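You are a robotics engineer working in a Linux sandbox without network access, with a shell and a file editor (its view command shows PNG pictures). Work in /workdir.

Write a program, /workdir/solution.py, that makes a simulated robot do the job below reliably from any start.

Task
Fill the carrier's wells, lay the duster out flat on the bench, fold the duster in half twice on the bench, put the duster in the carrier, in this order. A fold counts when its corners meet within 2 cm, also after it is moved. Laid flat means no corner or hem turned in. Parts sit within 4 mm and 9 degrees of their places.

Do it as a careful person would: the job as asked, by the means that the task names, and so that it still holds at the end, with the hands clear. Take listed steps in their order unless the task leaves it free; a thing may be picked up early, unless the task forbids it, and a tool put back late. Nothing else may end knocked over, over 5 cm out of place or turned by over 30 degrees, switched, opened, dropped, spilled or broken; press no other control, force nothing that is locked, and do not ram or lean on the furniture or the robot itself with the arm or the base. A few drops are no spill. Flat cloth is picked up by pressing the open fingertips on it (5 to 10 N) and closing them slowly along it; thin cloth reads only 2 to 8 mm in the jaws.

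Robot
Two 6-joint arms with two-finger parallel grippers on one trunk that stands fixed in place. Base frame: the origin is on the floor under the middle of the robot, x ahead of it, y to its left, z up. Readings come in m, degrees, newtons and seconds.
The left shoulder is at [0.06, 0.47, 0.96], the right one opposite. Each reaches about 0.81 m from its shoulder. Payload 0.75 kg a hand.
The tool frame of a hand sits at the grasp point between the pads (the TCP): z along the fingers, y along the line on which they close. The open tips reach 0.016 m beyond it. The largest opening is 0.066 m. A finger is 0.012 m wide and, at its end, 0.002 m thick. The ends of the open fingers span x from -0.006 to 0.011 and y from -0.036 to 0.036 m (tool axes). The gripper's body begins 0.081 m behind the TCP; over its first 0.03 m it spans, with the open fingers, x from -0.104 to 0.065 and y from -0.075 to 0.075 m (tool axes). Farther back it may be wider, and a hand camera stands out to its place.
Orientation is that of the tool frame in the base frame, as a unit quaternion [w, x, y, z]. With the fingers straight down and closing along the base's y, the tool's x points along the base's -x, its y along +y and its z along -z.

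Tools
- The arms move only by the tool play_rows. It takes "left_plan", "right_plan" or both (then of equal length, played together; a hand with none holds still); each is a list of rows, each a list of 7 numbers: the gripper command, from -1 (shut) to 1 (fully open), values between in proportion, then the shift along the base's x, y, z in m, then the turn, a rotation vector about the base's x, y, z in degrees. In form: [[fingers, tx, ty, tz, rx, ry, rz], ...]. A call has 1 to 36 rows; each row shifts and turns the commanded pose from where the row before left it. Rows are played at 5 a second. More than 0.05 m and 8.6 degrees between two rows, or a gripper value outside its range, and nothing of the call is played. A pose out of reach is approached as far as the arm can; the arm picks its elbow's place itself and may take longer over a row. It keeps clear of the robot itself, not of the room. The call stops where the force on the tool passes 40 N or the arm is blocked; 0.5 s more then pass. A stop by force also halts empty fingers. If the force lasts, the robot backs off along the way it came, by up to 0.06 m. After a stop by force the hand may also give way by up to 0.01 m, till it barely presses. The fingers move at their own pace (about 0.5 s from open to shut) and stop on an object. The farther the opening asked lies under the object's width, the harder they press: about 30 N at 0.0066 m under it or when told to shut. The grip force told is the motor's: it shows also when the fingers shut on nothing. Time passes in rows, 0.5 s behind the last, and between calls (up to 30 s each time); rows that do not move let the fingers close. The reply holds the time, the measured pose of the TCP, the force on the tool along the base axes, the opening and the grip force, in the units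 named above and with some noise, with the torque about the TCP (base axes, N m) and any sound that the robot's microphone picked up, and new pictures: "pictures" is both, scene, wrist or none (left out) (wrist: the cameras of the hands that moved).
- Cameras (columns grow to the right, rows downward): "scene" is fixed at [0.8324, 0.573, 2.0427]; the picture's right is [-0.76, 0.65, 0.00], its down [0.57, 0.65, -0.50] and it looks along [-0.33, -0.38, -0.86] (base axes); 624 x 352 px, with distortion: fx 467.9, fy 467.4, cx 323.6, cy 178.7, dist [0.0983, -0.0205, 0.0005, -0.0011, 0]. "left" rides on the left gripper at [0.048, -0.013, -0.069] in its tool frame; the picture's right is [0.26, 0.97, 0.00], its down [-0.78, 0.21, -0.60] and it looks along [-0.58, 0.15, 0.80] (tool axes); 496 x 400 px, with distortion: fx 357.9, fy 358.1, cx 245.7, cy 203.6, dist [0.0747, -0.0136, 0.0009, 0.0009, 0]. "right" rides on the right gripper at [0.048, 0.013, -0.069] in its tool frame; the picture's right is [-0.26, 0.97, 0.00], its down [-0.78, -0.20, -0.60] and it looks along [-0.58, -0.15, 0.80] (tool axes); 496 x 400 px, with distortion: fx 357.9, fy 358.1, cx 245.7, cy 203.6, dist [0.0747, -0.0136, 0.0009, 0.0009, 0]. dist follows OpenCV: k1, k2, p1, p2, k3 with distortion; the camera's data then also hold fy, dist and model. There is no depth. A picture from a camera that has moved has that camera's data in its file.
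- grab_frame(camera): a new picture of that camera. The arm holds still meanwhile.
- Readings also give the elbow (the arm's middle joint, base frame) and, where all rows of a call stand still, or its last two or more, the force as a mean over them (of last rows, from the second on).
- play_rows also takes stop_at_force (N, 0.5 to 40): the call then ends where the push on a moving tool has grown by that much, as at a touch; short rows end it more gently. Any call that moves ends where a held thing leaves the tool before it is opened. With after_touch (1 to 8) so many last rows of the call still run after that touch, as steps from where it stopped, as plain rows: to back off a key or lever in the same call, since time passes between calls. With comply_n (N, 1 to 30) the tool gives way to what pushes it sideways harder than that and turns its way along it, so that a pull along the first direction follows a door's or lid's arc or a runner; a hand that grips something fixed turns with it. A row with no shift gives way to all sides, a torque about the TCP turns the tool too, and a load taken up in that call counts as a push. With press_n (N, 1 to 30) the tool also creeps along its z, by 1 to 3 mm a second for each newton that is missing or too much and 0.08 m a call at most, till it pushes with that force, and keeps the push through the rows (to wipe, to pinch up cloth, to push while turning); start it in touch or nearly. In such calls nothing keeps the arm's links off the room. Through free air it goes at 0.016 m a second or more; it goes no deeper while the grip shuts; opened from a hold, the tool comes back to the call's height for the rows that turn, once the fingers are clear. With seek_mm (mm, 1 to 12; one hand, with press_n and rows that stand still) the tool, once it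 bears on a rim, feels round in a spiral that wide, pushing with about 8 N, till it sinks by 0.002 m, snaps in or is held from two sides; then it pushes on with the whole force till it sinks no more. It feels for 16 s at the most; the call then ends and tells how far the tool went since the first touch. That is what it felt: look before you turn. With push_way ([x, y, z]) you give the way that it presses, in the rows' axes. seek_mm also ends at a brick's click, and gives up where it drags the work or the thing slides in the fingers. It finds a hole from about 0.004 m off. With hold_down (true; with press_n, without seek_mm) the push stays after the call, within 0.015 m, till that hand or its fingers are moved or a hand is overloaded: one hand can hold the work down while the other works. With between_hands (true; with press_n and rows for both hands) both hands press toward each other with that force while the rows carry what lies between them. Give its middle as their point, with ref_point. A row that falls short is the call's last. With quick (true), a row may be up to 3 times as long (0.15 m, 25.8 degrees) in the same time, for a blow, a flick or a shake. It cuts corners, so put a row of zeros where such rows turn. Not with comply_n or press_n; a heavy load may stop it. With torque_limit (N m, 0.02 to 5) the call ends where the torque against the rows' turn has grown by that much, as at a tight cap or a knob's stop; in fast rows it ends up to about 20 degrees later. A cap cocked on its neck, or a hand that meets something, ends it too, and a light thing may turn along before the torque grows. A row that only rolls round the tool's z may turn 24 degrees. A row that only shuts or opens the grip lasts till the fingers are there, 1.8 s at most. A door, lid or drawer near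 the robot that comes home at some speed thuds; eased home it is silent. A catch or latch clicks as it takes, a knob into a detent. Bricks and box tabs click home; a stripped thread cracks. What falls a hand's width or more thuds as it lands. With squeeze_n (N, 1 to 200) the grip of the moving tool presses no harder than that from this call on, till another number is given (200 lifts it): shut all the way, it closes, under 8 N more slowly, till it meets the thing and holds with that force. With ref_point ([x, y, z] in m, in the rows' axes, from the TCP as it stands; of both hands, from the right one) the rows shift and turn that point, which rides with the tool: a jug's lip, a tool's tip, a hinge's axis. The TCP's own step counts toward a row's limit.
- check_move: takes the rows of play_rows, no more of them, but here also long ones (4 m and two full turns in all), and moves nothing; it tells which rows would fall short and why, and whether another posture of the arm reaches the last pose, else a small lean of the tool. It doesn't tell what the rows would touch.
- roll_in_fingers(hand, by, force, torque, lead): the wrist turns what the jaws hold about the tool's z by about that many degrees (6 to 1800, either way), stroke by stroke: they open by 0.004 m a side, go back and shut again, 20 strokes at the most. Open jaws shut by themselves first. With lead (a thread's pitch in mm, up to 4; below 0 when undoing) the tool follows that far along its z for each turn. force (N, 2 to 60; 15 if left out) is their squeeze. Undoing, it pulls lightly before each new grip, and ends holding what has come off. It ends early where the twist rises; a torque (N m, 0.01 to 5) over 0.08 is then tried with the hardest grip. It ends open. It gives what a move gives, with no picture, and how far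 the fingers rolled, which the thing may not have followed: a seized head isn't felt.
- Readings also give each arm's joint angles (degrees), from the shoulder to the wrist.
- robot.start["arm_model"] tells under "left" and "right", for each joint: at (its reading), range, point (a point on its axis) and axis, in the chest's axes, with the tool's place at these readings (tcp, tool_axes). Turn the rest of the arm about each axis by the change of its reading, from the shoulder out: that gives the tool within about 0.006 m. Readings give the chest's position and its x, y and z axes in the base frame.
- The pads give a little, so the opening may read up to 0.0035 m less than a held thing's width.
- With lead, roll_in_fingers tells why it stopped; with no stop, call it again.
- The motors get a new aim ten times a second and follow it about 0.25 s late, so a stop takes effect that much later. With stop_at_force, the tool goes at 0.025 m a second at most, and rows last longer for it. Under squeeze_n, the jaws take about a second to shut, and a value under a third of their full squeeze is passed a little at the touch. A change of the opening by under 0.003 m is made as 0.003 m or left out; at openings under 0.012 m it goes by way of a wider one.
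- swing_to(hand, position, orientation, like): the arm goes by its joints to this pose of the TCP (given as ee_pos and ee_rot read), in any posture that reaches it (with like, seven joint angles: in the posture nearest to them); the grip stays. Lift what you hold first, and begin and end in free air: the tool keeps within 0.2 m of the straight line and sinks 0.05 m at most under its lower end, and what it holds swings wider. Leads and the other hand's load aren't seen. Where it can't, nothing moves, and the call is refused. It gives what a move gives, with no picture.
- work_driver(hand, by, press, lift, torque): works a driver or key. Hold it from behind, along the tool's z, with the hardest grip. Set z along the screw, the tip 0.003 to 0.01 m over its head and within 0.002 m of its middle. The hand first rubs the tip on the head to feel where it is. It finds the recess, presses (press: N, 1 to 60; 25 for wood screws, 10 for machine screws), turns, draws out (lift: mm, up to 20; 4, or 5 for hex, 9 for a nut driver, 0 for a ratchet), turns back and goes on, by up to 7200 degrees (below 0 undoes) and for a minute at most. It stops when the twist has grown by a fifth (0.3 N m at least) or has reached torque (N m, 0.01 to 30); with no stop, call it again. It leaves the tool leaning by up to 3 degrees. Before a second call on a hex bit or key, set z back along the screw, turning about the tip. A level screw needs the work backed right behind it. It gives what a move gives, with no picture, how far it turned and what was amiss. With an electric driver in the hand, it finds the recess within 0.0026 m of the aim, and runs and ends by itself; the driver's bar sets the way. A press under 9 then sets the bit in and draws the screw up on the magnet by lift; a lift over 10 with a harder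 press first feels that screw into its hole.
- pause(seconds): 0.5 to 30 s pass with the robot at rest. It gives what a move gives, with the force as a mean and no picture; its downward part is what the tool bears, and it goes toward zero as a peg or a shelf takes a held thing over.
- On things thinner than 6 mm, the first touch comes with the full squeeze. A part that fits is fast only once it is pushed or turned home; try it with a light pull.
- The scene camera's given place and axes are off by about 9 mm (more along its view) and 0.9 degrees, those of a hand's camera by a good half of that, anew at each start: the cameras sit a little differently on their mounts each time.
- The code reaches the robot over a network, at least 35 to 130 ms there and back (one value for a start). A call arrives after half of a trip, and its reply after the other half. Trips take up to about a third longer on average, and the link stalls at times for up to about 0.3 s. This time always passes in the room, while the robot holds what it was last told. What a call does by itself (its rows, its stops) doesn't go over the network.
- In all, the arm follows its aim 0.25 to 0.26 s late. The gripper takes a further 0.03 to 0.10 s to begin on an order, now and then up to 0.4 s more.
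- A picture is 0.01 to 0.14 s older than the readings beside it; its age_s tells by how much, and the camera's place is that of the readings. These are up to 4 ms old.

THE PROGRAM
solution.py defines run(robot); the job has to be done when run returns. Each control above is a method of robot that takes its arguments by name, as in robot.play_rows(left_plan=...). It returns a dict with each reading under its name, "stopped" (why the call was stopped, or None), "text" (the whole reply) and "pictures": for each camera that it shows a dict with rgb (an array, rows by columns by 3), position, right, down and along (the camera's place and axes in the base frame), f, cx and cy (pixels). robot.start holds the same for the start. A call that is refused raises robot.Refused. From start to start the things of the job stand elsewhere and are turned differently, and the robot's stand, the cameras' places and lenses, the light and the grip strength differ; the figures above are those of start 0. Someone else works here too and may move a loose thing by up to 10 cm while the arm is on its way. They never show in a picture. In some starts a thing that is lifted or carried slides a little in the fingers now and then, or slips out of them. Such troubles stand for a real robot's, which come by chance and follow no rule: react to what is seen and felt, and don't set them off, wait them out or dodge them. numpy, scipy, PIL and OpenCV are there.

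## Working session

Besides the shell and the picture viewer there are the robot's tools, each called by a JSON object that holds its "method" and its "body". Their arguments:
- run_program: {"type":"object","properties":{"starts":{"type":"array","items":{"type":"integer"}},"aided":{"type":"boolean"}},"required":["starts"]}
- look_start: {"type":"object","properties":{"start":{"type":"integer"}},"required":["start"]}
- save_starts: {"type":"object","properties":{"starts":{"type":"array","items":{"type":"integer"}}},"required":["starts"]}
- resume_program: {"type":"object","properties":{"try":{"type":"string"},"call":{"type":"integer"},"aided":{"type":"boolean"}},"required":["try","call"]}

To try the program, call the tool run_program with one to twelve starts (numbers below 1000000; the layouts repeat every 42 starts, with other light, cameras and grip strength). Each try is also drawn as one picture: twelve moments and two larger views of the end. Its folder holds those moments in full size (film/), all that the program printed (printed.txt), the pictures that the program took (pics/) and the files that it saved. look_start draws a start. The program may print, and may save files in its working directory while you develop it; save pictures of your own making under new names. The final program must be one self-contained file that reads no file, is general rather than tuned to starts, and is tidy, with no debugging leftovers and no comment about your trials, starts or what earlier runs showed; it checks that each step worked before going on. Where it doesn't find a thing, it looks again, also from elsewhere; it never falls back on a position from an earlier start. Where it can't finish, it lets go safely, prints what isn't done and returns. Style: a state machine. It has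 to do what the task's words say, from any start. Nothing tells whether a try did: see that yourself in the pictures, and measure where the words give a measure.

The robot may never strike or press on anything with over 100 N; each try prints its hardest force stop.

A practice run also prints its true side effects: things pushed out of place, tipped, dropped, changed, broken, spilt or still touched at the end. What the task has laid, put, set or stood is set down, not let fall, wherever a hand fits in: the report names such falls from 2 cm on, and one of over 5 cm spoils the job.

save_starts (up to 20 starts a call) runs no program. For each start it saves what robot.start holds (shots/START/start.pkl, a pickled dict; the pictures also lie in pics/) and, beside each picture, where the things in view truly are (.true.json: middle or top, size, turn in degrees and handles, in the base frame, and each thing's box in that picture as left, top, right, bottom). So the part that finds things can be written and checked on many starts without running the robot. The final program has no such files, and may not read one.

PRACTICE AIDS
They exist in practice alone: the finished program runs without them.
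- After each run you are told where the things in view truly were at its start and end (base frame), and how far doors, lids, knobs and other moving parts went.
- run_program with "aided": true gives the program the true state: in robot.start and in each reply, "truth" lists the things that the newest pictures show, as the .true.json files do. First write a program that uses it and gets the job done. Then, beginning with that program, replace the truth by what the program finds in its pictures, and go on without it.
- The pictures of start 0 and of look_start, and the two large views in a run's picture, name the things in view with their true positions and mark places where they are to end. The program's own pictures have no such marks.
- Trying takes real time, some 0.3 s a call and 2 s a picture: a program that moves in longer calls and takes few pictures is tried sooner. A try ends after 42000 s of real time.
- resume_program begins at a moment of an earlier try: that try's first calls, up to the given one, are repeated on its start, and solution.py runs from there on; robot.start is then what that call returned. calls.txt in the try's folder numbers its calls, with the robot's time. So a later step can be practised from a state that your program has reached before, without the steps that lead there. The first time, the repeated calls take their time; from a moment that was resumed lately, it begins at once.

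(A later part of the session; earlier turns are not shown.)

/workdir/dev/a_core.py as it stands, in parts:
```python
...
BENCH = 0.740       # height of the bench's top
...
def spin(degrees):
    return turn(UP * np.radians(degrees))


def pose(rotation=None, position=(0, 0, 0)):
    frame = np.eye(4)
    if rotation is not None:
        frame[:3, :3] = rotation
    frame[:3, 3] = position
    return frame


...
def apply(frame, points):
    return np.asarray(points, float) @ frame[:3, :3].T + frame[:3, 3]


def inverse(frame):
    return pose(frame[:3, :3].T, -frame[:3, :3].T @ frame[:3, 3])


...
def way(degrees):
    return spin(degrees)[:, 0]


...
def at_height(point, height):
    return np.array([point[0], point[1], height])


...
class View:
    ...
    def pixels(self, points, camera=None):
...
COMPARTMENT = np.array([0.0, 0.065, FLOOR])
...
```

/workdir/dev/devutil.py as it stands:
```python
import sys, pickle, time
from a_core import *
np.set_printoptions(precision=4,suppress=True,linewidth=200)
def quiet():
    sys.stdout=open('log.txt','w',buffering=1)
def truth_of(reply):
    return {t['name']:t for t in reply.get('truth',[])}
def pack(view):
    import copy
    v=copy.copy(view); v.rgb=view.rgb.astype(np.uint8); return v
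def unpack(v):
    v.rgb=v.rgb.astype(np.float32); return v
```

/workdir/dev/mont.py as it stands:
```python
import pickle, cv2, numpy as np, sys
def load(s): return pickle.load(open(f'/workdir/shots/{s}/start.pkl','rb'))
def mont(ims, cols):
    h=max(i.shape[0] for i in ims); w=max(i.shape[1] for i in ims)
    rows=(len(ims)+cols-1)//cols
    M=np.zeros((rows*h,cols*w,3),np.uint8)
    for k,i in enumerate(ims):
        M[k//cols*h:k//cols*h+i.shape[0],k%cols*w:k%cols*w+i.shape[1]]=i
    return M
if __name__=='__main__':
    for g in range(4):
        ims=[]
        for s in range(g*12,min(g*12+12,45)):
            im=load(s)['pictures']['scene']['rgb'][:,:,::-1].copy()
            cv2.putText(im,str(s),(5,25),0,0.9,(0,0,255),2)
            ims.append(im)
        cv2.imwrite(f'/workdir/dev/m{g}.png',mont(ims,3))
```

{"method": "run_program", "body": {"starts": [8]}}

```text
start 8: the program ran to its end; ended at 83 s after 82 calls; force stops 0; side effects: none; picture: runs/009_start8/film.png
truly, at the start (base frame, m): screen spray middle [0.598, -0.262, 0.796], turned -87.0 degrees; contact cleaner middle [0.59, -0.132, 0.791], turned -87.0 degrees; dusting brush middle [0.583, -0.008, 0.784], turned -87.0 degrees; heat paste middle [0.602, -0.327, 0.767], turned -87.0 degrees; solder dispenser middle [0.594, -0.197, 0.775], turned -87.0 degrees; fuse pack middle [0.586, -0.067, 0.77], turned -87.0 degrees; duster middle [0.507, 0.261, 0.761], its own corners [[0.482, 0.269, 0.741], [0.424, 0.203, 0.761], [0.631, 0.228, 0.741], [0.549, 0.365, 0.742]], 24% lying open; carrier top [0.387, -0.119, 0.744], turned -93.0 degrees; folded blue t-shirt middle [0.436, -0.592, 0.769], turned -92.0 degrees; folded blue t-shirt middle [0.442, -0.6, 0.749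], turned -95.0 degrees
truly, at the end (base frame, m): screen spray middle [0.598, -0.262, 0.796], turned -87.0 degrees; contact cleaner middle [0.59, -0.132, 0.791], turned -87.0 degrees; dusting brush middle [0.583, -0.008, 0.784], turned -87.0 degrees; heat paste middle [0.602, -0.327, 0.767], turned -87.0 degrees; solder dispenser middle [0.594, -0.197, 0.775], turned -87.0 degrees; fuse pack middle [0.586, -0.067, 0.77], turned -87.0 degrees; duster middle [0.507, 0.261, 0.761], its own corners [[0.482, 0.269, 0.741], [0.424, 0.203, 0.761], [0.631, 0.228, 0.741], [0.549, 0.365, 0.742]], 24% lying open; carrier top [0.387, -0.119, 0.744], turned -93.0 degrees; long steel tray middle [0.592, -0.167, 0.746], turned -87.0 degrees; house-call carrier middle [0.383, -0.184, 0.757], turned -93.0 degrees; folded blue t-shirt middle [0.436, -0.592, 0.769], turned -92.0 degrees; folded blue t-shirt middle [0.442, -0.6, 0.749], turned -95.0 degrees
```

```bash
cd /workdir; python3 -c "import matplotlib; print(matplotlib.__version__)"; python3 - <<'E'
import pickle,numpy as np,glob
np.set_printoptions(precision=2,suppress=True,linewidth=220)
A=pickle.load(open(sorted(glob.glob('runs/009*/log.pkl'))[-1],'rb'))
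for k in range(A.shape[1]): print('%5.1f'%A[0,k,0],(A[0,k,:6]-A[0,k,6:])*[1,1,-1,1,1,1],(A[1,k,:6]-A[1,k,6:])*[1,1,-1,1,1,1])
E
```

```text
  0.3 [-0.04 -0.13 -0.27  0.35 -0.14 -0.15] [ 0.34 -0.04 -0.01 -0.08  0.29  0.31]
  0.6 [-0.22 -0.06 -0.19  0.6   0.18 -0.31] [ 0.29 -0.24 -0.25  0.02 -0.1   0.08]
  0.9 [-0.08 -0.13 -0.44  0.33 -0.27  0.02] [ 0.26  0.03  0.21 -0.01  0.35  0.24]
  1.2 [-0.19 -0.05 -0.53  0.61 -0.28 -0.18] [ 0.21 -0.16 -0.12  0.02  0.11  0.01]
  1.5 [ 0.06 -0.   -0.33  0.01 -0.11  0.54] [ 0.08 -0.08  0.01  0.13  0.4  -0.07]
  1.8 [-0.1  -0.09 -0.5   0.63 -0.17 -0.51] [ 0.29 -0.49 -0.79 -0.2  -0.23  0.28]
  1.5 [-0.34 -0.36 -0.79  0.31 -0.47 -0.61] [ 0.02 -0.92 -1.21 -0.3  -0.22 -0.03]
  1.2 [-0.32 -0.57 -1.02 -0.08 -0.49  0.15] [ 0.04 -1.17 -1.39 -0.53 -0.48 -0.03]
  0.9 [-0.27 -0.97 -1.18  0.22 -0.39 -0.1 ] [-0.02 -1.51 -1.4  -0.39 -0.46 -0.07]
  0.6 [-0.25 -1.22 -1.12 -0.04 -0.25 -0.02] [-0.15 -1.75 -1.07 -0.22 -0.18 -0.32]
  0.3 [-0.41 -1.52 -1.36 -0.03 -0.47 -0.05] [ 0.08 -2.07 -1.32 -0.48 -0.43 -0.09]
  0.0 [-0.51 -1.4  -1.55  0.09 -0.86 -0.18] [ 0.04 -2.12 -1.27 -0.51 -0.33 -0.08]
 -0.3 [-0.45 -1.38 -1.44 -0.09 -0.57 -0.34] [-0.12 -2.39 -1.56 -0.1  -0.58 -0.07]
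 -0.6 [-0.44 -1.36 -1.44 -0.06 -0.74 -0.1 ] [-0.14 -2.09 -1.28 -0.09 -0.38 -0.06]
 -0.9 [-0.52 -1.39 -1.67 -0.26 -1.16  0.23] [ 0.11 -2.41 -1.61 -0.36 -0.7   0.07]
 -1.2 [-0.37 -1.45 -1.54 -0.12 -0.75  0.16] [-0.03 -2.11 -1.26 -0.35 -0.53 -0.14]
 -1.5 [-0.67 -1.35 -1.54  0.01 -1.04 -0.3 ] [-0.07 -1.88 -0.9  -0.45 -0.15 -0.26]
 -1.8 [-0.49 -1.3  -1.32  0.17 -0.79 -0.01] [-0.11 -2.   -0.85 -0.2  -0.15  0.14]
 -1.5 [-0.12 -1.02 -1.01  0.05 -0.31  0.27] [ 0.22 -1.76 -0.86  0.03 -0.56  0.03]
 -1.2 [-0.04 -0.69 -0.72  0.14 -0.5   0.18] [ 0.15 -1.41 -0.43 -0.07 -0.11 -0.05]
 -0.9 [-0.16 -0.39 -0.77  0.05 -0.71  0.13] [ 0.14 -1.11 -0.74  0.07 -0.27 -0.  ]
 -0.6 [-0.05 -0.09 -0.47  0.24 -0.38  0.44] [ 0.12 -0.86 -0.7   0.19 -0.15  0.03]
 -0.3 [-0.09  0.06 -0.38  0.52 -0.16 -0.16] [ 0.16 -0.54 -0.49  0.02 -0.09  0.07]
  0.0 [-0.07 -0.14 -0.57  0.49 -0.37  0.22] [ 0.18 -0.3  -0.32 -0.01  0.1   0.18]
  2.0 [-0.17 -0.12 -0.57  0.55 -0.42 -0.25] [-0.14 -0.49 -0.61  0.25 -0.13 -0.09]
  0.0 [-0.26 -1.17 -1.19  0.07 -0.71 -0.05] [ 0.19 -2.26 -1.45 -0.55 -0.5  -0.16]
 -2.0 [-0.21 -1.09 -1.23 -0.47 -0.69  0.67] [-0.04 -1.78 -0.71 -0.31  0.02 -0.4 ]
  0.0 [-0.2   0.19 -0.7   0.5  -0.86 -0.33] [-0.13 -0.31 -0.45 -0.12 -0.12  0.13]
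  0.1 [-0.36  0.21 -0.65  0.66 -0.76 -0.54] [-0.04 -0.32 -0.53 -0.01 -0.09  0.22]
  0.2 [-0.22  0.19 -0.54  0.42 -0.51 -0.3 ] [ 0.03 -0.17 -0.32 -0.03 -0.01  0.09]
  0.3 [-0.29  0.27 -0.44  0.56 -0.42 -0.4 ] [ 0.09 -0.38 -0.58 -0.05 -0.05 -0.06]
 -0.2 [-0.68 -0.23 -0.92  0.35 -0.87 -0.53] [-0.19 -0.88 -1.13 -0.08 -0.47 -0.33]
 -0.3 [-0.46 -0.28 -0.97  0.17 -0.93 -0.14] [-0.2  -0.98 -1.29 -0.19 -0.63 -0.33]
 -0.4 [-0.43 -0.4  -1.09  0.06 -0.77 -0.11] [-0.09 -1.12 -1.42 -0.33 -0.72 -0.22]
 -0.5 [-0.53 -0.5  -1.19 -0.04 -0.87 -0.21] [-0.21 -1.19 -1.45 -0.21 -0.36 -0.28]
 -0.6 [-0.34 -0.57 -1.31 -0.15 -0.87  0.09] [-0.09 -1.25 -1.25 -0.35 -0.19 -0.15]
 -0.7 [-0.32 -0.69 -1.39 -0.27 -0.93  0.13] [-0.01 -1.33 -1.32 -0.49 -0.28 -0.07]
 -0.8 [-0.37 -0.81 -1.48 -0.16 -0.94 -0.07] [-0.07 -1.52 -1.59 -0.13 -0.55 -0.12]
 -0.8 [-0.37 -0.81 -1.48 -0.16 -0.94 -0.07] [-0.07 -1.52 -1.59 -0.13 -0.55 -0.12]
 -0.8 [-0.37 -0.81 -1.48 -0.16 -0.94 -0.07] [-0.07 -1.52 -1.59 -0.13 -0.55 -0.12]Traceback (most recent call last):
  File "<string>", line 1, in <module>
    import matplotlib; print(matplotlib.__version__)
    ^^^^^^^^^^^^^^^^^
ModuleNotFoundError: No module named 'matplotlib'
```

```bash
cd /workdir/dev; cat > t11.py <<'E'
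from devutil import *
from mont import mont
ims=[]
for s in (1,34,8):
    T,V,C,S,F,st=pickle.load(open(f'../runs/008_start{s}/log.pkl','rb'))
    ya=T['carrier']['yaw']+90; CT=pose(spin(ya),at_height(np.array(T['carrier']['top'])-spin(ya)@COMPARTMENT,BENCH))
    G=C@inverse(CT)
    for n,v in V:
        if n=='survey': continue
        im=v.rgb[:,:,::-1].copy(); im=cv2.resize(im,None,fx=1.5,fy=1.5,interpolation=cv2.INTER_CUBIC)
        if n in T:
            t=T[n]; c=apply(G,t['centre'])
            for z in t['foot_top_z']:
                P=at_height(c,z)+t['size'][0]/2*np.array([way(a) for a in range(0,360,15)])
                for p in v.pixels(P): cv2.circle(im,tuple(((p+.5)*1.5).astype(int)),1,(255,0,255),-1)
        else:
            c=apply(G,T['duster']['own_corners'][int(n[1])]); cv2.circle(im,tuple(((v.pixels(c)+.5)*1.5).astype(int)),3,(255,0,255),-1)
            cv2.circle(im,tuple(((v.pixels(c+[0.005,0,0])+.5)*1.5).astype(int)),1,(255,0,0),-1)
        u=(v.pixels(c)*1.5).astype(int); im=cv2.copyMakeBorder(im,300,300,300,300,0)
        ims.append(im[u[1]+300-150:u[1]+300+170,u[0]+300-95:u[0]+300+95])
cv2.imwrite('v.png',mont(ims,10))
E
python3 t11.py
```

```text
(no output)
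```

View /workdir/dev/v.png

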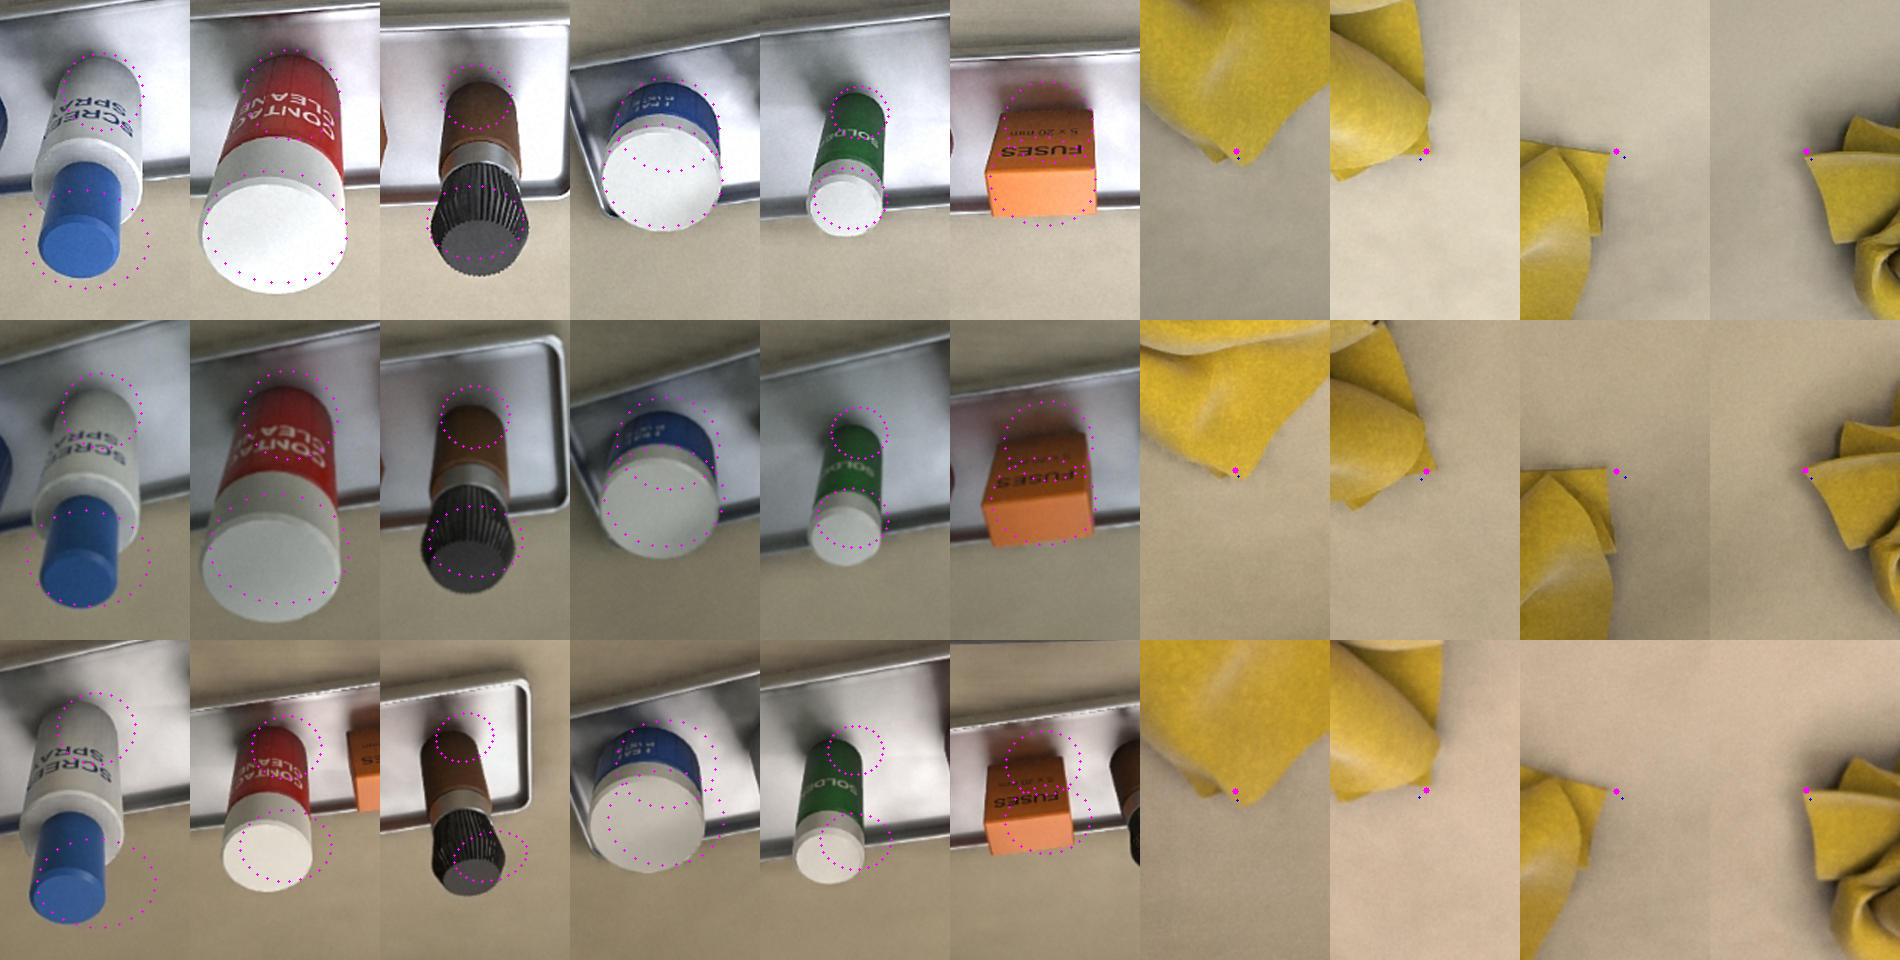

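```bash
cd /workdir; ls; ls dev runs; wc -l dev/a_core.py dev/d_setup.py; cat dev/a_core.py
```

```text
dev
pics
runs
shots
solution.py
start0
dev:
__pycache__
a_core.py
cal.pkl
cal2.pkl
d_setup.py
devutil.py
geo.py
lib0.py
m0.png
m1.png
m2.png
m3.png
mont.py
mp.py
rings.py
t1.py
t10.py
t11.py
t2.py
t3.py
t4.py
t5.py
t6.py
t7.py
t8.py
t9.py
tab.py
v.png

runs:
002_start1
005_start1
006_start1
006_start17
006_start2
006_start8
007_start34
008_start1
008_start34
008_start8
009_start8
  612 dev/a_core.py
   74 dev/d_setup.py
  686 total
import cv2
import numpy as np
from scipy import ndimage
from scipy.optimize import least_squares
from scipy.spatial.transform import Rotation

BENCH = 0.740       # height of the bench's top
UP = np.array([0.0, 0.0, 1.0])
OPENING = 0.066     # of the fully open fingers
TIP = np.array([0.003, 0.0, 0.016])     # middle of the fingertips, in the tool frame


class Setback(Exception):
    """A step did not work out."""


# ---------------------------------------------------------------- geometry

def turn(vector):
    """Rotation matrix of a rotation vector (radians)."""
    return cv2.Rodrigues(np.asarray(vector, float))[0]


def turn_of(matrix):
    """Rotation vector (radians) of a rotation matrix."""
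    return Rotation.from_matrix(matrix).as_rotvec()


def spin(degrees):
    return turn(UP * np.radians(degrees))


def pose(rotation=None, position=(0, 0, 0)):
    frame = np.eye(4)
    if rotation is not None:
        frame[:3, :3] = rotation
    frame[:3, 3] = position
    return frame


def shifted(frame, shift):
    return pose(frame[:3, :3], frame[:3, 3] + shift)


def nudged(frame, step):
    """The frame turned about its own origin by step[:3] and shifted by step[3:]."""
    return pose(turn(step[:3]) @ frame[:3, :3], frame[:3, 3] + step[3:])


def gap(frame, goal):
    """The step with which nudged() takes frame to goal."""
    return np.r_[turn_of(goal[:3, :3] @ frame[:3, :3].T), goal[:3, 3] - frame[:3, 3]]


def apply(frame, points):
    return np.asarray(points, float) @ frame[:3, :3].T + frame[:3, 3]


def inverse(frame):
    return pose(frame[:3, :3].T, -frame[:3, :3].T @ frame[:3, 3])


def length(vector):
    return np.linalg.norm(vector, axis=-1)


def unit(vector):
    return vector / np.maximum(length(vector), 1e-12)[..., None]


def bearing(vector):
    return np.degrees(np.arctan2(vector[1], vector[0]))


def way(degrees):
    return spin(degrees)[:, 0]


def wrap(degrees, period=360):
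    return (degrees + period / 2) % period - period / 2


def at_height(point, height):
    return np.array([point[0], point[1], height])


def hand(yaw, lean=0.0, toward=None):
    """Fingers down with the camera looking along yaw; then the tips lean toward a bearing."""
    axis = np.cross(way(yaw if toward is None else toward), UP)
    return turn(axis * np.radians(lean)) @ spin(yaw) @ np.diag([-1.0, 1.0, -1.0])


def holding(rotation, point, local=TIP):
    """The tool pose that brings a point of the tool to a point in the room."""
    return pose(rotation, np.asarray(point, float) - rotation @ local)


def between(first, last, count):
    step = gap(first, last)
    return [nudged(first, step * (i + 1) / count) for i in range(count)]


def soften(errors, scale):
    """Errors whose squares make a robust cost."""
    return np.sign(errors) * np.sqrt(np.log1p((errors / scale) ** 2)) * scale


# ---------------------------------------------------------------- pictures

class View:
    """A picture with its lens and the place it was taken from."""

    def __init__(self, picture):
        self.rgb = np.asarray(picture["rgb"], np.float32)
        u, _, vt = np.linalg.svd(np.array([picture[k] for k in ("right", "down", "along")], float).T)
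        self.told = self.pose = pose(u @ vt, picture["position"])
        self.focal = np.array([picture["f"], picture.get("fy", picture["f"])], float)
        self.centre = np.array([picture["cx"], picture["cy"]], float)
        self.dist = np.array(picture.get("dist", np.zeros(5)), float)
        self.size = np.array(self.rgb.shape[1::-1])
        self.clear = np.ones(self.rgb.shape[:2], bool)      # not hidden by the fingers
        self.joints = self.tool = None

    @property
    def eye(self):
        return self.pose[:3, 3]

    def pixels(self, points, camera=None):
        local = apply(inverse(self.pose if camera is None else camera), points)
        x, y = np.moveaxis(local[..., :2] / np.maximum(local[..., 2:], 1e-3), -1, 0)
        k1, k2, p1, p2, k3 = self.dist
        r2 = np.minimum(x * x + y * y, 2.0)
        k = 1 + r2 * (k1 + r2 * (k2 + r2 * k3))
        bent = [x * k + 2 * p1 * x * y + p2 * (r2 + 2 * x * x), y * k + p1 * (r2 + 2 * y * y) + 2 * p2 * x * y]
        return np.clip(np.stack(bent, -1) * self.focal + self.centre, -1e4, 1e4)

    def rays(self, pixels):
        """Directions of pixels in the camera's frame."""
        lens = np.array([[self.focal[0], 0, self.centre[0]], [0, self.focal[1], self.centre[1]], [0, 0, 1]])
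        flat = cv2.undistortPoints(np.asarray(pixels, float).reshape(-1, 1, 2), lens, self.dist).reshape(-1, 2)
        return np.c_[flat, np.ones(len(flat))]

    def on_level(self, pixels, height):
        rays = self.rays(pixels) @ self.pose[:3, :3].T
        return self.eye + rays * ((height - self.eye[2]) / np.minimum(rays[:, 2], -1e-3))[:, None]

    def sees(self, pixels):
        inside = ((pixels >= 2) & (pixels <= self.size - 3)).all(-1)
        index = np.clip(np.rint(pixels), 0, self.size - 1).astype(int)
        return inside & self.clear[index[..., 1], index[..., 0]]


def sample(image, pixels):
    return ndimage.map_coordinates(image, [pixels[..., 1], pixels[..., 0]], order=1, mode="nearest")


def blur(image, sigma):
    return cv2.GaussianBlur(image, (0, 0), sigma)


def peaks(scores):
    """Place (fractional index) and height of each row's highest score."""
    rows, best = np.arange(len(scores)), scores[:, 1:-1].argmax(1) + 1
    a, b, c = scores[rows, best - 1], scores[rows, best], scores[rows, best + 1]
    return best + np.clip(0.5 * (a - c) / np.minimum(a - 2 * b + c, -1e-6), -1, 1), b


class Grid:
    """A level raster over the bench; rows run along x, columns along y."""

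    def __init__(self, low, high, step):
        self.low, self.step = np.array(low[:2], float), step
        self.shape = tuple(np.ceil((np.array(high[:2]) - self.low) / step).astype(int))

    def points(self, height):
        cells = np.moveaxis(np.indices(self.shape), 0, -1)
        return np.concatenate([self.place(cells), np.full(self.shape + (1,), height)], -1)

    def place(self, cells):
        return self.low + np.asarray(cells) * self.step

    def cells(self, points):
        return (np.asarray(points)[..., :2] - self.low) / self.step

    def unwarp(self, view, image, height):
        """The image as seen from straight above, and where the view covers it."""
        pixels = view.pixels(self.points(height)).astype(np.float32)
        flat = cv2.remap(image, pixels[..., 0], pixels[..., 1], cv2.INTER_LINEAR, borderMode=cv2.BORDER_REPLICATE)
        return flat, view.sees(pixels)


# ---------------------------------------------------------------- the fingers in a hand's picture

def finger_corners(width):
    """Near and far corner of each fingertip, in the tool frame."""
    return np.array([[x, side * width / 2, 0.016] for side in (1, -1) for x in (0.0089, -0.0016)])


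def finger_edges(width):
    """For each finger its near side, its end and its far side, as (from, to) in the tool frame."""
    corners, edges = finger_corners(width).reshape(2, 2, 3), []
    for side, (near, far) in zip((1, -1), corners):
        edges += [(near, near + 0.024 * np.array([0.222, 0.37 * side, -1])), (near, far),
                  (far, far + 0.03 * np.array([-0.313, 0.075 * side, -1]))]
    return np.array(edges)


def hide_fingers(view, width):
    hidden = np.zeros(view.clear.shape, np.uint8)
    camera = inverse(view.tool) @ view.pose
    for near, _, far in finger_edges(width).reshape(2, 3, 2, 3):
        tips, sides = view.pixels(np.array([near, far]), camera).transpose(1, 0, 2)
        ends = tips + 900 * unit(sides - tips)
        outline = np.array([ends[0], tips[0], tips[1], ends[1]]).astype(np.int32)
        cv2.fillPoly(hidden, [outline], 1)
    view.clear = cv2.dilate(hidden, np.ones((7, 7), np.uint8)) == 0


def find_fingertips(view, mount, width):
    """Rays to the four corners of the fingertips, or None where the background hides them."""
    light = blur(view.rgb.mean(2), 0.8)
    edges = finger_edges(width)
    points = edges[:, :1] + np.linspace(0.12, 0.88, 12)[None, :, None] * (edges[:, 1:] - edges[:, :1])

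    def outline(step):
        pixels = view.pixels(points, nudged(mount, step))
        normals = unit(pixels[:, -1] - pixels[:, 0])[:, ::-1] * [1, -1]
        inside = pixels.reshape(2, -1, 2).mean(1).repeat(3, 0)
        normals *= np.sign(((pixels.mean(1) - inside) * normals).sum(1))[:, None]
        return pixels.reshape(-1, 2), normals.repeat(12, 0)

    step = np.zeros(6)
    for span in (45, 25, 12, 6, 4):
        pixels, normals = outline(step)
        offsets = np.arange(-span - 1, span + 1.01, 0.5)
        values = sample(light, pixels[:, None] + offsets[None, :, None] * normals[:, None])
        index, rise = peaks(values[:, 4:] - values[:, :-4])
        found, good = pixels + (index * 0.5 - span)[:, None] * normals, rise > 12

        def misfit(trial):
            guess, across = outline(trial)
            errors = ((guess - found) * across).sum(1) * good
            return np.r_[soften(errors, span / 5) / 0.5, trial[:3] / 0.015, trial[3:] / 0.006]
        step = least_squares(misfit, step, method="lm").x
    lines = []
    for edge, usable in zip(found.reshape(6, 12, 2), good.reshape(6, 12)):
        if usable.sum() < 8:
            return None
        rays = view.rays(edge[usable])
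        dx, dy, x, y = cv2.fitLine(np.float32(rays[:, :2] * 400), cv2.DIST_HUBER, 0.3, 1e-3, 1e-3).ravel()
        lines.append(np.array([-dy, dx, (dy * x - dx * y) / 400]))
        if np.median(abs(rays @ lines[-1])) > 0.001:
            return None
    rays = np.array([np.cross(lines[i], lines[i + 1]) for i in (0, 1, 3, 4)])
    rays /= rays[:, 2:]
    fitted = apply(inverse(nudged(mount, step)), finger_corners(width))
    return rays if abs(fitted / fitted[:, 2:] - rays).max() < 0.007 else None


# ---------------------------------------------------------------- the carrier

DECK = 0.030        # height of the wells' deck over the bench
FLOOR = 0.004       # of the wells' and the compartment's floor
WELLS = {           # in the carrier's frame: middle, half sizes of the painted ring, weights of its colour
    "screen spray": ((0.073, -0.079), (0.0211, 0), (0.2, 0.2, 0.2)),
    "contact cleaner": ((0.073, -0.1414), (0.0238, 0), (1, -0.5, -0.5)),
    "dusting brush": ((0.004, -0.079), (0.0172, 0), (1, 0, -1)),
    "heat paste": ((0.004, -0.1414), (0.0273, 0), (-1, 0, 1)),
    "solder dispenser": ((-0.065, -0.079), (0.0148, 0), (-0.6, 1, -0.4)),
    "fuse pack": ((-0.065, -0.1414), (0.0136, 0.0234), (0.5, 0, -0.5)),
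}
WELLS_MIDDLE = np.array([0.004, -0.110, DECK])
COMPARTMENT = np.array([0.0, 0.065, FLOOR])


def carrier_at(x, y, yaw):
    return pose(turn(UP * yaw), (x, y, BENCH))


def well_ring(name):
    """Points along a well's ring and their outward normals, in the carrier's frame."""
    middle, (a, b), _ = WELLS[name]
    if b:
        long, short = np.linspace(-0.8, 0.8, 12), np.linspace(-0.7, 0.7, 8)
        points = np.r_[np.c_[np.full(12, a), long * b], np.c_[short * a, np.full(8, b)]]
        normals = np.r_[np.tile([1.0, 0], (12, 1)), np.tile([0, 1.0], (8, 1))]
        points, normals = np.r_[points, -points], np.r_[normals, -normals]
    else:
        angles = np.arange(40) * np.pi / 20
        normals = np.c_[np.cos(angles), np.sin(angles)]
        points = a * normals
    return np.c_[points + middle, np.full(40, DECK)], np.c_[normals, np.zeros(40)]


def ring_colour(view, name):
    return view.rgb @ np.float32(WELLS[name][2])


def search_carrier(view, low, high, yaws):
    """The carrier's frame, as it seems in this view, where the pattern of the rings fits best."""
    grid = Grid(low, high, 0.002)
    ridges = {}
    for name in WELLS:
        flat, seen = grid.unwarp(view, ring_colour(view, name), BENCH + DECK)
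        ridge = blur(flat, 0.8) - blur(flat, 2.0)
        ridges[name] = np.clip(ridge, -2.5, 2.5) * seen
    best, found = -np.inf, None
    for scale in (0.9, 0.95, 1.0, 1.05, 1.1):
        def response(name, yaw):
            kernel = np.zeros((37, 37), np.float32)
            ring = (well_ring(name)[0] - [*WELLS[name][0], DECK]) @ spin(yaw).T * scale / grid.step
            np.add.at(kernel, tuple(np.rint(ring[:, :2] + 18).astype(int).T), 1 / len(ring))
            return cv2.filter2D(ridges[name], -1, kernel, borderType=cv2.BORDER_CONSTANT)
        discs = {name: cv2.dilate(response(name, 0), np.ones((3, 3))) for name in WELLS if not WELLS[name][1][1]}
        for yaw in yaws:
            total = 0
            for name, (middle, _, _) in WELLS.items():
                scores = discs[name] if name in discs else cv2.dilate(response(name, yaw), np.ones((3, 3)))
                offset = spin(yaw)[:2, :2] @ (middle - WELLS_MIDDLE[:2]) * scale / grid.step
                total = total + cv2.warpAffine(scores, np.float32([[1, 0, -offset[1]], [0, 1, -offset[0]]]),
                                               scores.shape[::-1])
            total = blur(total, 1.0)
            if total.max() > best:
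                best, found = total.max(), (scale, yaw, np.unravel_index(total.argmax(), total.shape))
    scale, yaw, cell = found
    middle = view.eye + (at_height(grid.place(cell), BENCH + DECK) - view.eye) / scale
    return holding(spin(yaw), middle, WELLS_MIDDLE), best


def fit_rings(view, carrier, spans=(0.008, 0.004, 0.002, 0.0015), trust=(0.1, 0.05)):
    """The camera's pose in the carrier's frame, its weight matrix and how many ring points agree."""
    prior = camera = inverse(carrier) @ view.pose
    colours = {name: blur(ring_colour(view, name), 0.8) for name in WELLS}
    fine, side = 0.00025, 12
    for span in spans:
        marks, normals, rays = [], [], []
        offsets = np.arange(-span - side * fine, span + (side + 0.5) * fine, fine)
        for name in WELLS:
            points, outward = well_ring(name)
            pixels = view.pixels(points[:, None] + offsets[None, :, None] * outward[:, None], camera)
            values = ndimage.uniform_filter1d(sample(colours[name], pixels), 5, axis=1)
            middle, inner, outer = values[:, side:-side], values[:, :-2 * side], values[:, 2 * side:]
            index, _ = peaks(ndimage.gaussian_filter1d(middle - (inner + outer) / 2, 2, axis=1))
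            height = (middle - np.maximum(inner, outer))[np.arange(40), np.rint(index).astype(int)]
            good = view.sees(pixels).all(1) & (height > max(4, 0.35 * np.percentile(height, 80)))
            if good.any():
                marks.append(points[good])
                normals.append(outward[good])
                rays.append(view.rays(view.pixels(points + (index * fine - span)[:, None] * outward, camera)[good]))
        if sum(map(len, marks)) < 30:
            return None, None, 0
        marks, normals, rays = np.vstack(marks), np.vstack(normals), np.vstack(rays)

        def errors(step):
            trial = nudged(camera, step)
            sight = rays @ trial[:3, :3].T
            run = (DECK - trial[2, 3]) / sight[:, 2]
            return ((trial[:3, 3] + sight * run[:, None] - marks) * normals).sum(1) / run * view.focal[0]

        def misfit(step):
            return np.r_[soften(errors(step), span * 300) / 0.25, gap(prior, nudged(camera, step)) / np.repeat(trust, 3)]
        fit = least_squares(misfit, np.zeros(6), method="lm")
        agreeing = int((abs(errors(fit.x)) < 0.7).sum())
        camera = nudged(camera, fit.x)
    spread = np.linalg.inv(fit.jac.T @ fit.jac) + np.diag(np.repeat([0.002, 0.0005], 3) ** 2)
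    return camera, np.linalg.cholesky(np.linalg.inv(spread)).T, agreeing


# ---------------------------------------------------------------- the arms

class Arm:
    """One arm: its kinematics, the errors of its readings and the slack in its joints."""

    JOINTS = [0, 1, 3, 4, 5, 6]
    FRICTION = np.radians([0.18, 0.42, 0.42, 0.2, 0.2, 0.2])    # by how much a joint trails its command
    # Unknowns: joint offsets, base shift, camera mount (turn, shift), joint gains.
    SPREAD = np.r_[np.radians([1, 1, 1, 3, 3, 3]), 0.008, 0.008, 0.004, [0.008] * 3, [0.005] * 3, [0.01] * 6]
    TYPICAL = np.radians([0, 10, 95, 0, 70, 0])

    def __init__(self, side, start):
        self.side = side
        model = start["arm_model"][side]
        chest = pose(np.array(start["chest axes"], float).T, start["chest position"])
        self.zero = np.radians(model["at"])[self.JOINTS]
        self.limits = np.radians(model["range"])[self.JOINTS]
        self.axes = unit(np.array(model["axis"])[self.JOINTS] @ chest[:3, :3].T)
        self.pivots = apply(chest, np.array(model["point"])[self.JOINTS])
        u, _, vt = np.linalg.svd(np.array(model["tool_axes"]).T)
        self.rest = chest @ pose(u @ vt, model["tcp"])
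        self.shoulder = self.pivots[1]
        self.span = length(self.pivots[2] - self.pivots[1]) + length(self.pivots[4] - self.pivots[2])
        self.wrist = apply(inverse(self.rest), self.pivots[4])
        self.errors = np.zeros(len(self.SPREAD))
        self.slack = np.zeros(6)
        self.grip = 1.0
        self.read(start)
        self.mount = inverse(self.chain(self.joints)[0]) @ View(start["pictures"][side]).told

    def read(self, reply):
        w, x, y, z = reply[self.side + "_ee_rot"]
        told = pose(Rotation.from_quat([x, y, z, w]).as_matrix(), reply[self.side + "_ee_pos"])
        self.joints = self.solve(told, np.radians(reply[self.side + "_joint angles"])[self.JOINTS])
        self.width = reply[self.side + "_gripper_width"]
        self.force = np.array(reply.get(self.side + "_mean force", reply[self.side + "_ft_force"]))

    def chain(self, joints):
        """The tool's pose at these joint angles, and its Jacobian."""
        frame, axes, pivots = np.eye(4), np.empty((6, 3)), np.empty((6, 3))
        for i in range(6):
            axes[i], pivots[i] = frame[:3, :3] @ self.axes[i], apply(frame, self.pivots[i])
            rotation = turn(self.axes[i] * (joints[i] - self.zero[i]))
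            frame = frame @ pose(rotation, self.pivots[i] - rotation @ self.pivots[i])
        tool = frame @ self.rest
        return tool, np.c_[axes, np.cross(axes, tool[:3, 3] - pivots)].T

    def solve(self, tool, joints):
        for _ in range(25):
            frame, jacobian = self.chain(joints)
            miss = gap(frame, tool)
            if abs(miss).max() < 1e-5:
                break
            step = np.linalg.solve(jacobian.T @ jacobian + 1e-5 * np.eye(6), jacobian.T @ miss)
            joints = joints + step * min(1.0, 0.4 / abs(step).max())
        return joints

    def true_joints(self, joints, errors):
        return joints + errors[:6] + errors[15:] * (joints - self.TYPICAL)

    def tool_at(self, joints, errors=None):
        """Where the tool truly is when the joints read so."""
        errors = self.errors if errors is None else errors
        return shifted(self.chain(self.true_joints(joints, errors))[0], errors[6:9])

    def joints_for(self, tool, near):
        offsets, gains = self.errors[:6], self.errors[15:]
        joints = self.solve(shifted(tool, -self.errors[6:9]), self.true_joints(near, self.errors))
        return (joints - offsets + gains * self.TYPICAL) / (1 + gains)

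    @property
    def tool(self):
        return self.tool_at(self.joints)

    @property
    def tip(self):
        return apply(self.tool, TIP)

    def camera_at(self, view, errors=None):
        errors = self.errors if errors is None else errors
        mount = inverse(self.chain(view.joints)[0]) @ view.told
        return self.tool_at(view.joints, errors) @ nudged(mount, errors[9:15])

    def toward(self, point):
        return bearing(np.asarray(point)[:2] - self.shoulder[:2])

    def stretch(self, tool):
        """How much of its length the arm needs for this pose."""
        return length(apply(tool, self.wrist) - self.errors[6:9] - self.shoulder) / self.span

    def reaches(self, tool):
        if not 0.33 < self.stretch(tool) < 0.975:
            return False
        heading = self.toward(apply(tool, self.wrist)) * self.axes[0][2]
        roll = wrap(self.toward(tool[:3, 3]) - bearing(tool[:3, 1]) + 90) * self.axes[0][2]
        joints = self.joints_for(tool, self.TYPICAL + np.radians([heading, 0, 0, 0, 0, roll]))
        margin = np.radians(3)
        return bool(abs(gap(self.tool_at(joints), tool)).max() < 1e-3 and abs(joints[3]) < np.radians(100)
                    and (joints > self.limits[:, 0] + margin).all() and (joints < self.limits[:, 1] - margin).all())

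    def aiming(self, rotation, point, distance, spot=(0.0, -0.1)):
        """The tool pose that shows a point, at this distance, between the fingers."""
        mount = nudged(self.mount, self.errors[9:15])
        return holding(rotation, point, apply(mount, distance * unit(np.array([*spot, 1.0]))))

    def rows(self, tools, grips):
        """Rows that take the tool through these true poses, allowing for the joints' friction."""
        joints, slack = self.joints, self.slack
        command, rows = self.chain(joints + slack)[0], []
        for tool, grip in zip(tools, grips):
            if tool is not None:
                goal = self.joints_for(tool, joints)
                urge = np.clip((goal - joints) / np.radians(0.08), -1, 1)
                slack = slack + abs(urge) ** 2 * (np.sign(urge) * self.FRICTION - slack)
                joints = goal
            step = gap(command, self.chain(joints + slack)[0])
            step /= max(1.0, length(step[:3]) / np.radians(8.5), length(step[3:]) / 0.049)
            command = nudged(command, step)
            rows.append([float(v) for v in (grip, *step[3:], *np.degrees(step[:3]))])
        return rows, joints + slack


class Rig:
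    """Both arms and the cameras, in true coordinates."""

    def __init__(self, robot):
        self.robot = robot
        self.left, self.right = Arm("left", robot.start), Arm("right", robot.start)
        self.arms = [self.left, self.right]
        self.reply = robot.start

    def other(self, arm):
        return self.left if arm is self.right else self.right

    def take(self, reply):
        self.reply = reply
        for arm in self.arms:
            arm.read(reply)

    def play(self, paths, grips=None, **options):
        """Play poses (None: stand still) row by row. Returns why it was stopped, or None."""
        count = max(map(len, paths.values()))
        for first in range(0, count, 36):
            plans, aims = {}, {}
            for arm, path in paths.items():
                tools = (list(path) + [None] * count)[:count][first:first + 36]
                orders = np.broadcast_to((grips or {}).get(arm, arm.grip), count)[first:first + 36]
                plans[arm.side + "_plan"], aims[arm] = arm.rows(tools, orders)
                arm.grip = float(orders[-1])
            self.take(self.robot.play_rows(**plans, **options))
            for arm, aim in aims.items():
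                lost = self.reply["stopped"] or "press_n" in options
                arm.slack = np.zeros(6) if lost else np.clip(aim - arm.joints, -arm.FRICTION, arm.FRICTION)
            if self.reply["stopped"]:
                return self.reply["stopped"]
        return None

    def move(self, goals, speed=0.15, **options):
        """Take each arm along straight lines through its poses, all in step."""
        goals = {arm: way_ if isinstance(way_, list) else [way_] for arm, way_ in goals.items()}
        paths = {arm: [arm.tool] for arm in goals}
        for leg in zip(*goals.values()):
            steps = [gap(paths[arm][-1], goal) for arm, goal in zip(goals, leg)]
            count = max(max(length(s[3:]) / (speed / 5), length(s[:3]) / np.radians(6)) for s in steps)
            for arm, goal in zip(goals, leg):
                paths[arm] += between(paths[arm][-1], goal, max(1, int(np.ceil(count))))
        return self.play({arm: path[1:] for arm, path in paths.items()}, **options)

    def settle(self, goals, within=0.001, tries=5):
        """Correct what friction and sag have left."""
        for _ in range(tries):
            misses = [gap(arm.tool, goal) for arm, goal in goals.items()]
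            if all(length(m[3:]) < within and length(m[:3]) < within * 8 for m in misses):
                return
            if self.play({arm: [goal, None] for arm, goal in goals.items()}):
                return

    def set_grip(self, arm, width, **options):
        self.play({arm: [None] * 3}, {arm: np.clip(2 * width / OPENING - 1, -1, 1)}, **options)

    def look(self, arm):
        reply = self.robot.play_rows(**{arm.side + "_plan": [[arm.grip, 0, 0, 0, 0, 0, 0]]}, pictures="wrist")
        self.take(reply)
        view = View(reply["pictures"][arm.side])
        view.joints, view.tool = arm.joints, arm.tool
        view.pose = arm.camera_at(view)
        hide_fingers(view, arm.width)
        return view

    def look_scene(self):
        return View(self.robot.grab_frame(camera="scene")["pictures"]["scene"])


class Calibration:
    """Finds the errors of the arms' readings, and the carrier, from views of its rings."""

    def __init__(self, rig):
        self.rig = rig
        self.sightings, self.fingertips = [], {}
        self.place = None       # x, y and yaw of the carrier

    @property
    def carrier(self):
        return carrier_at(*self.place)

    def add_fingertips(self, arm, view):
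        rays = find_fingertips(view, arm.mount, arm.width)
        if rays is not None:
            self.fingertips[arm] = (rays, arm.width)
            self.solve()
        return rays is not None

    def add_rings(self, arm, view, low, high, yaws):
        seeming, _ = search_carrier(view, low, high, yaws)
        camera, weight, agreeing = fit_rings(view, seeming)
        if agreeing < 100 or length(turn_of((view.pose @ inverse(camera))[:3, :3])[:2]) > np.radians(12):
            return False
        if self.place is None:
            seeming = view.pose @ inverse(camera)
            self.place = np.array([*seeming[:2, 3], np.radians(bearing(seeming[:3, 0]))])
        self.sightings.append((arm, view, camera, weight))
        self.solve()
        return True

    def solve(self):
        arms, count = self.rig.arms, len(Arm.SPREAD)
        before = np.zeros(3) if self.place is None else self.place

        def misfit(unknowns):
            errors = dict(zip(arms, unknowns[3:].reshape(2, count)))
            into = inverse(carrier_at(*unknowns[:3]))
            terms = [unknowns[:3] - before] + [errors[arm] / Arm.SPREAD for arm in arms]
            for arm, view, camera, weight in self.sightings:
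                terms.append(soften(weight @ gap(camera, into @ arm.camera_at(view, errors[arm])), 4))
            for arm, (rays, width) in self.fingertips.items():
                corners = apply(inverse(nudged(arm.mount, errors[arm][9:15])), finger_corners(width))
                terms.append(((corners / corners[:, 2:] - rays)[:, :2] / 0.002).ravel())
            return np.concatenate(terms)
        fit = least_squares(misfit, np.r_[before, arms[0].errors, arms[1].errors], method="lm", xtol=1e-4, ftol=1e-4)
        for arm, errors in zip(arms, fit.x[3:].reshape(2, count)):
            arm.errors = errors
        if self.place is not None:
            self.place = fit.x[:3]
        self.misfit = fit.fun
```

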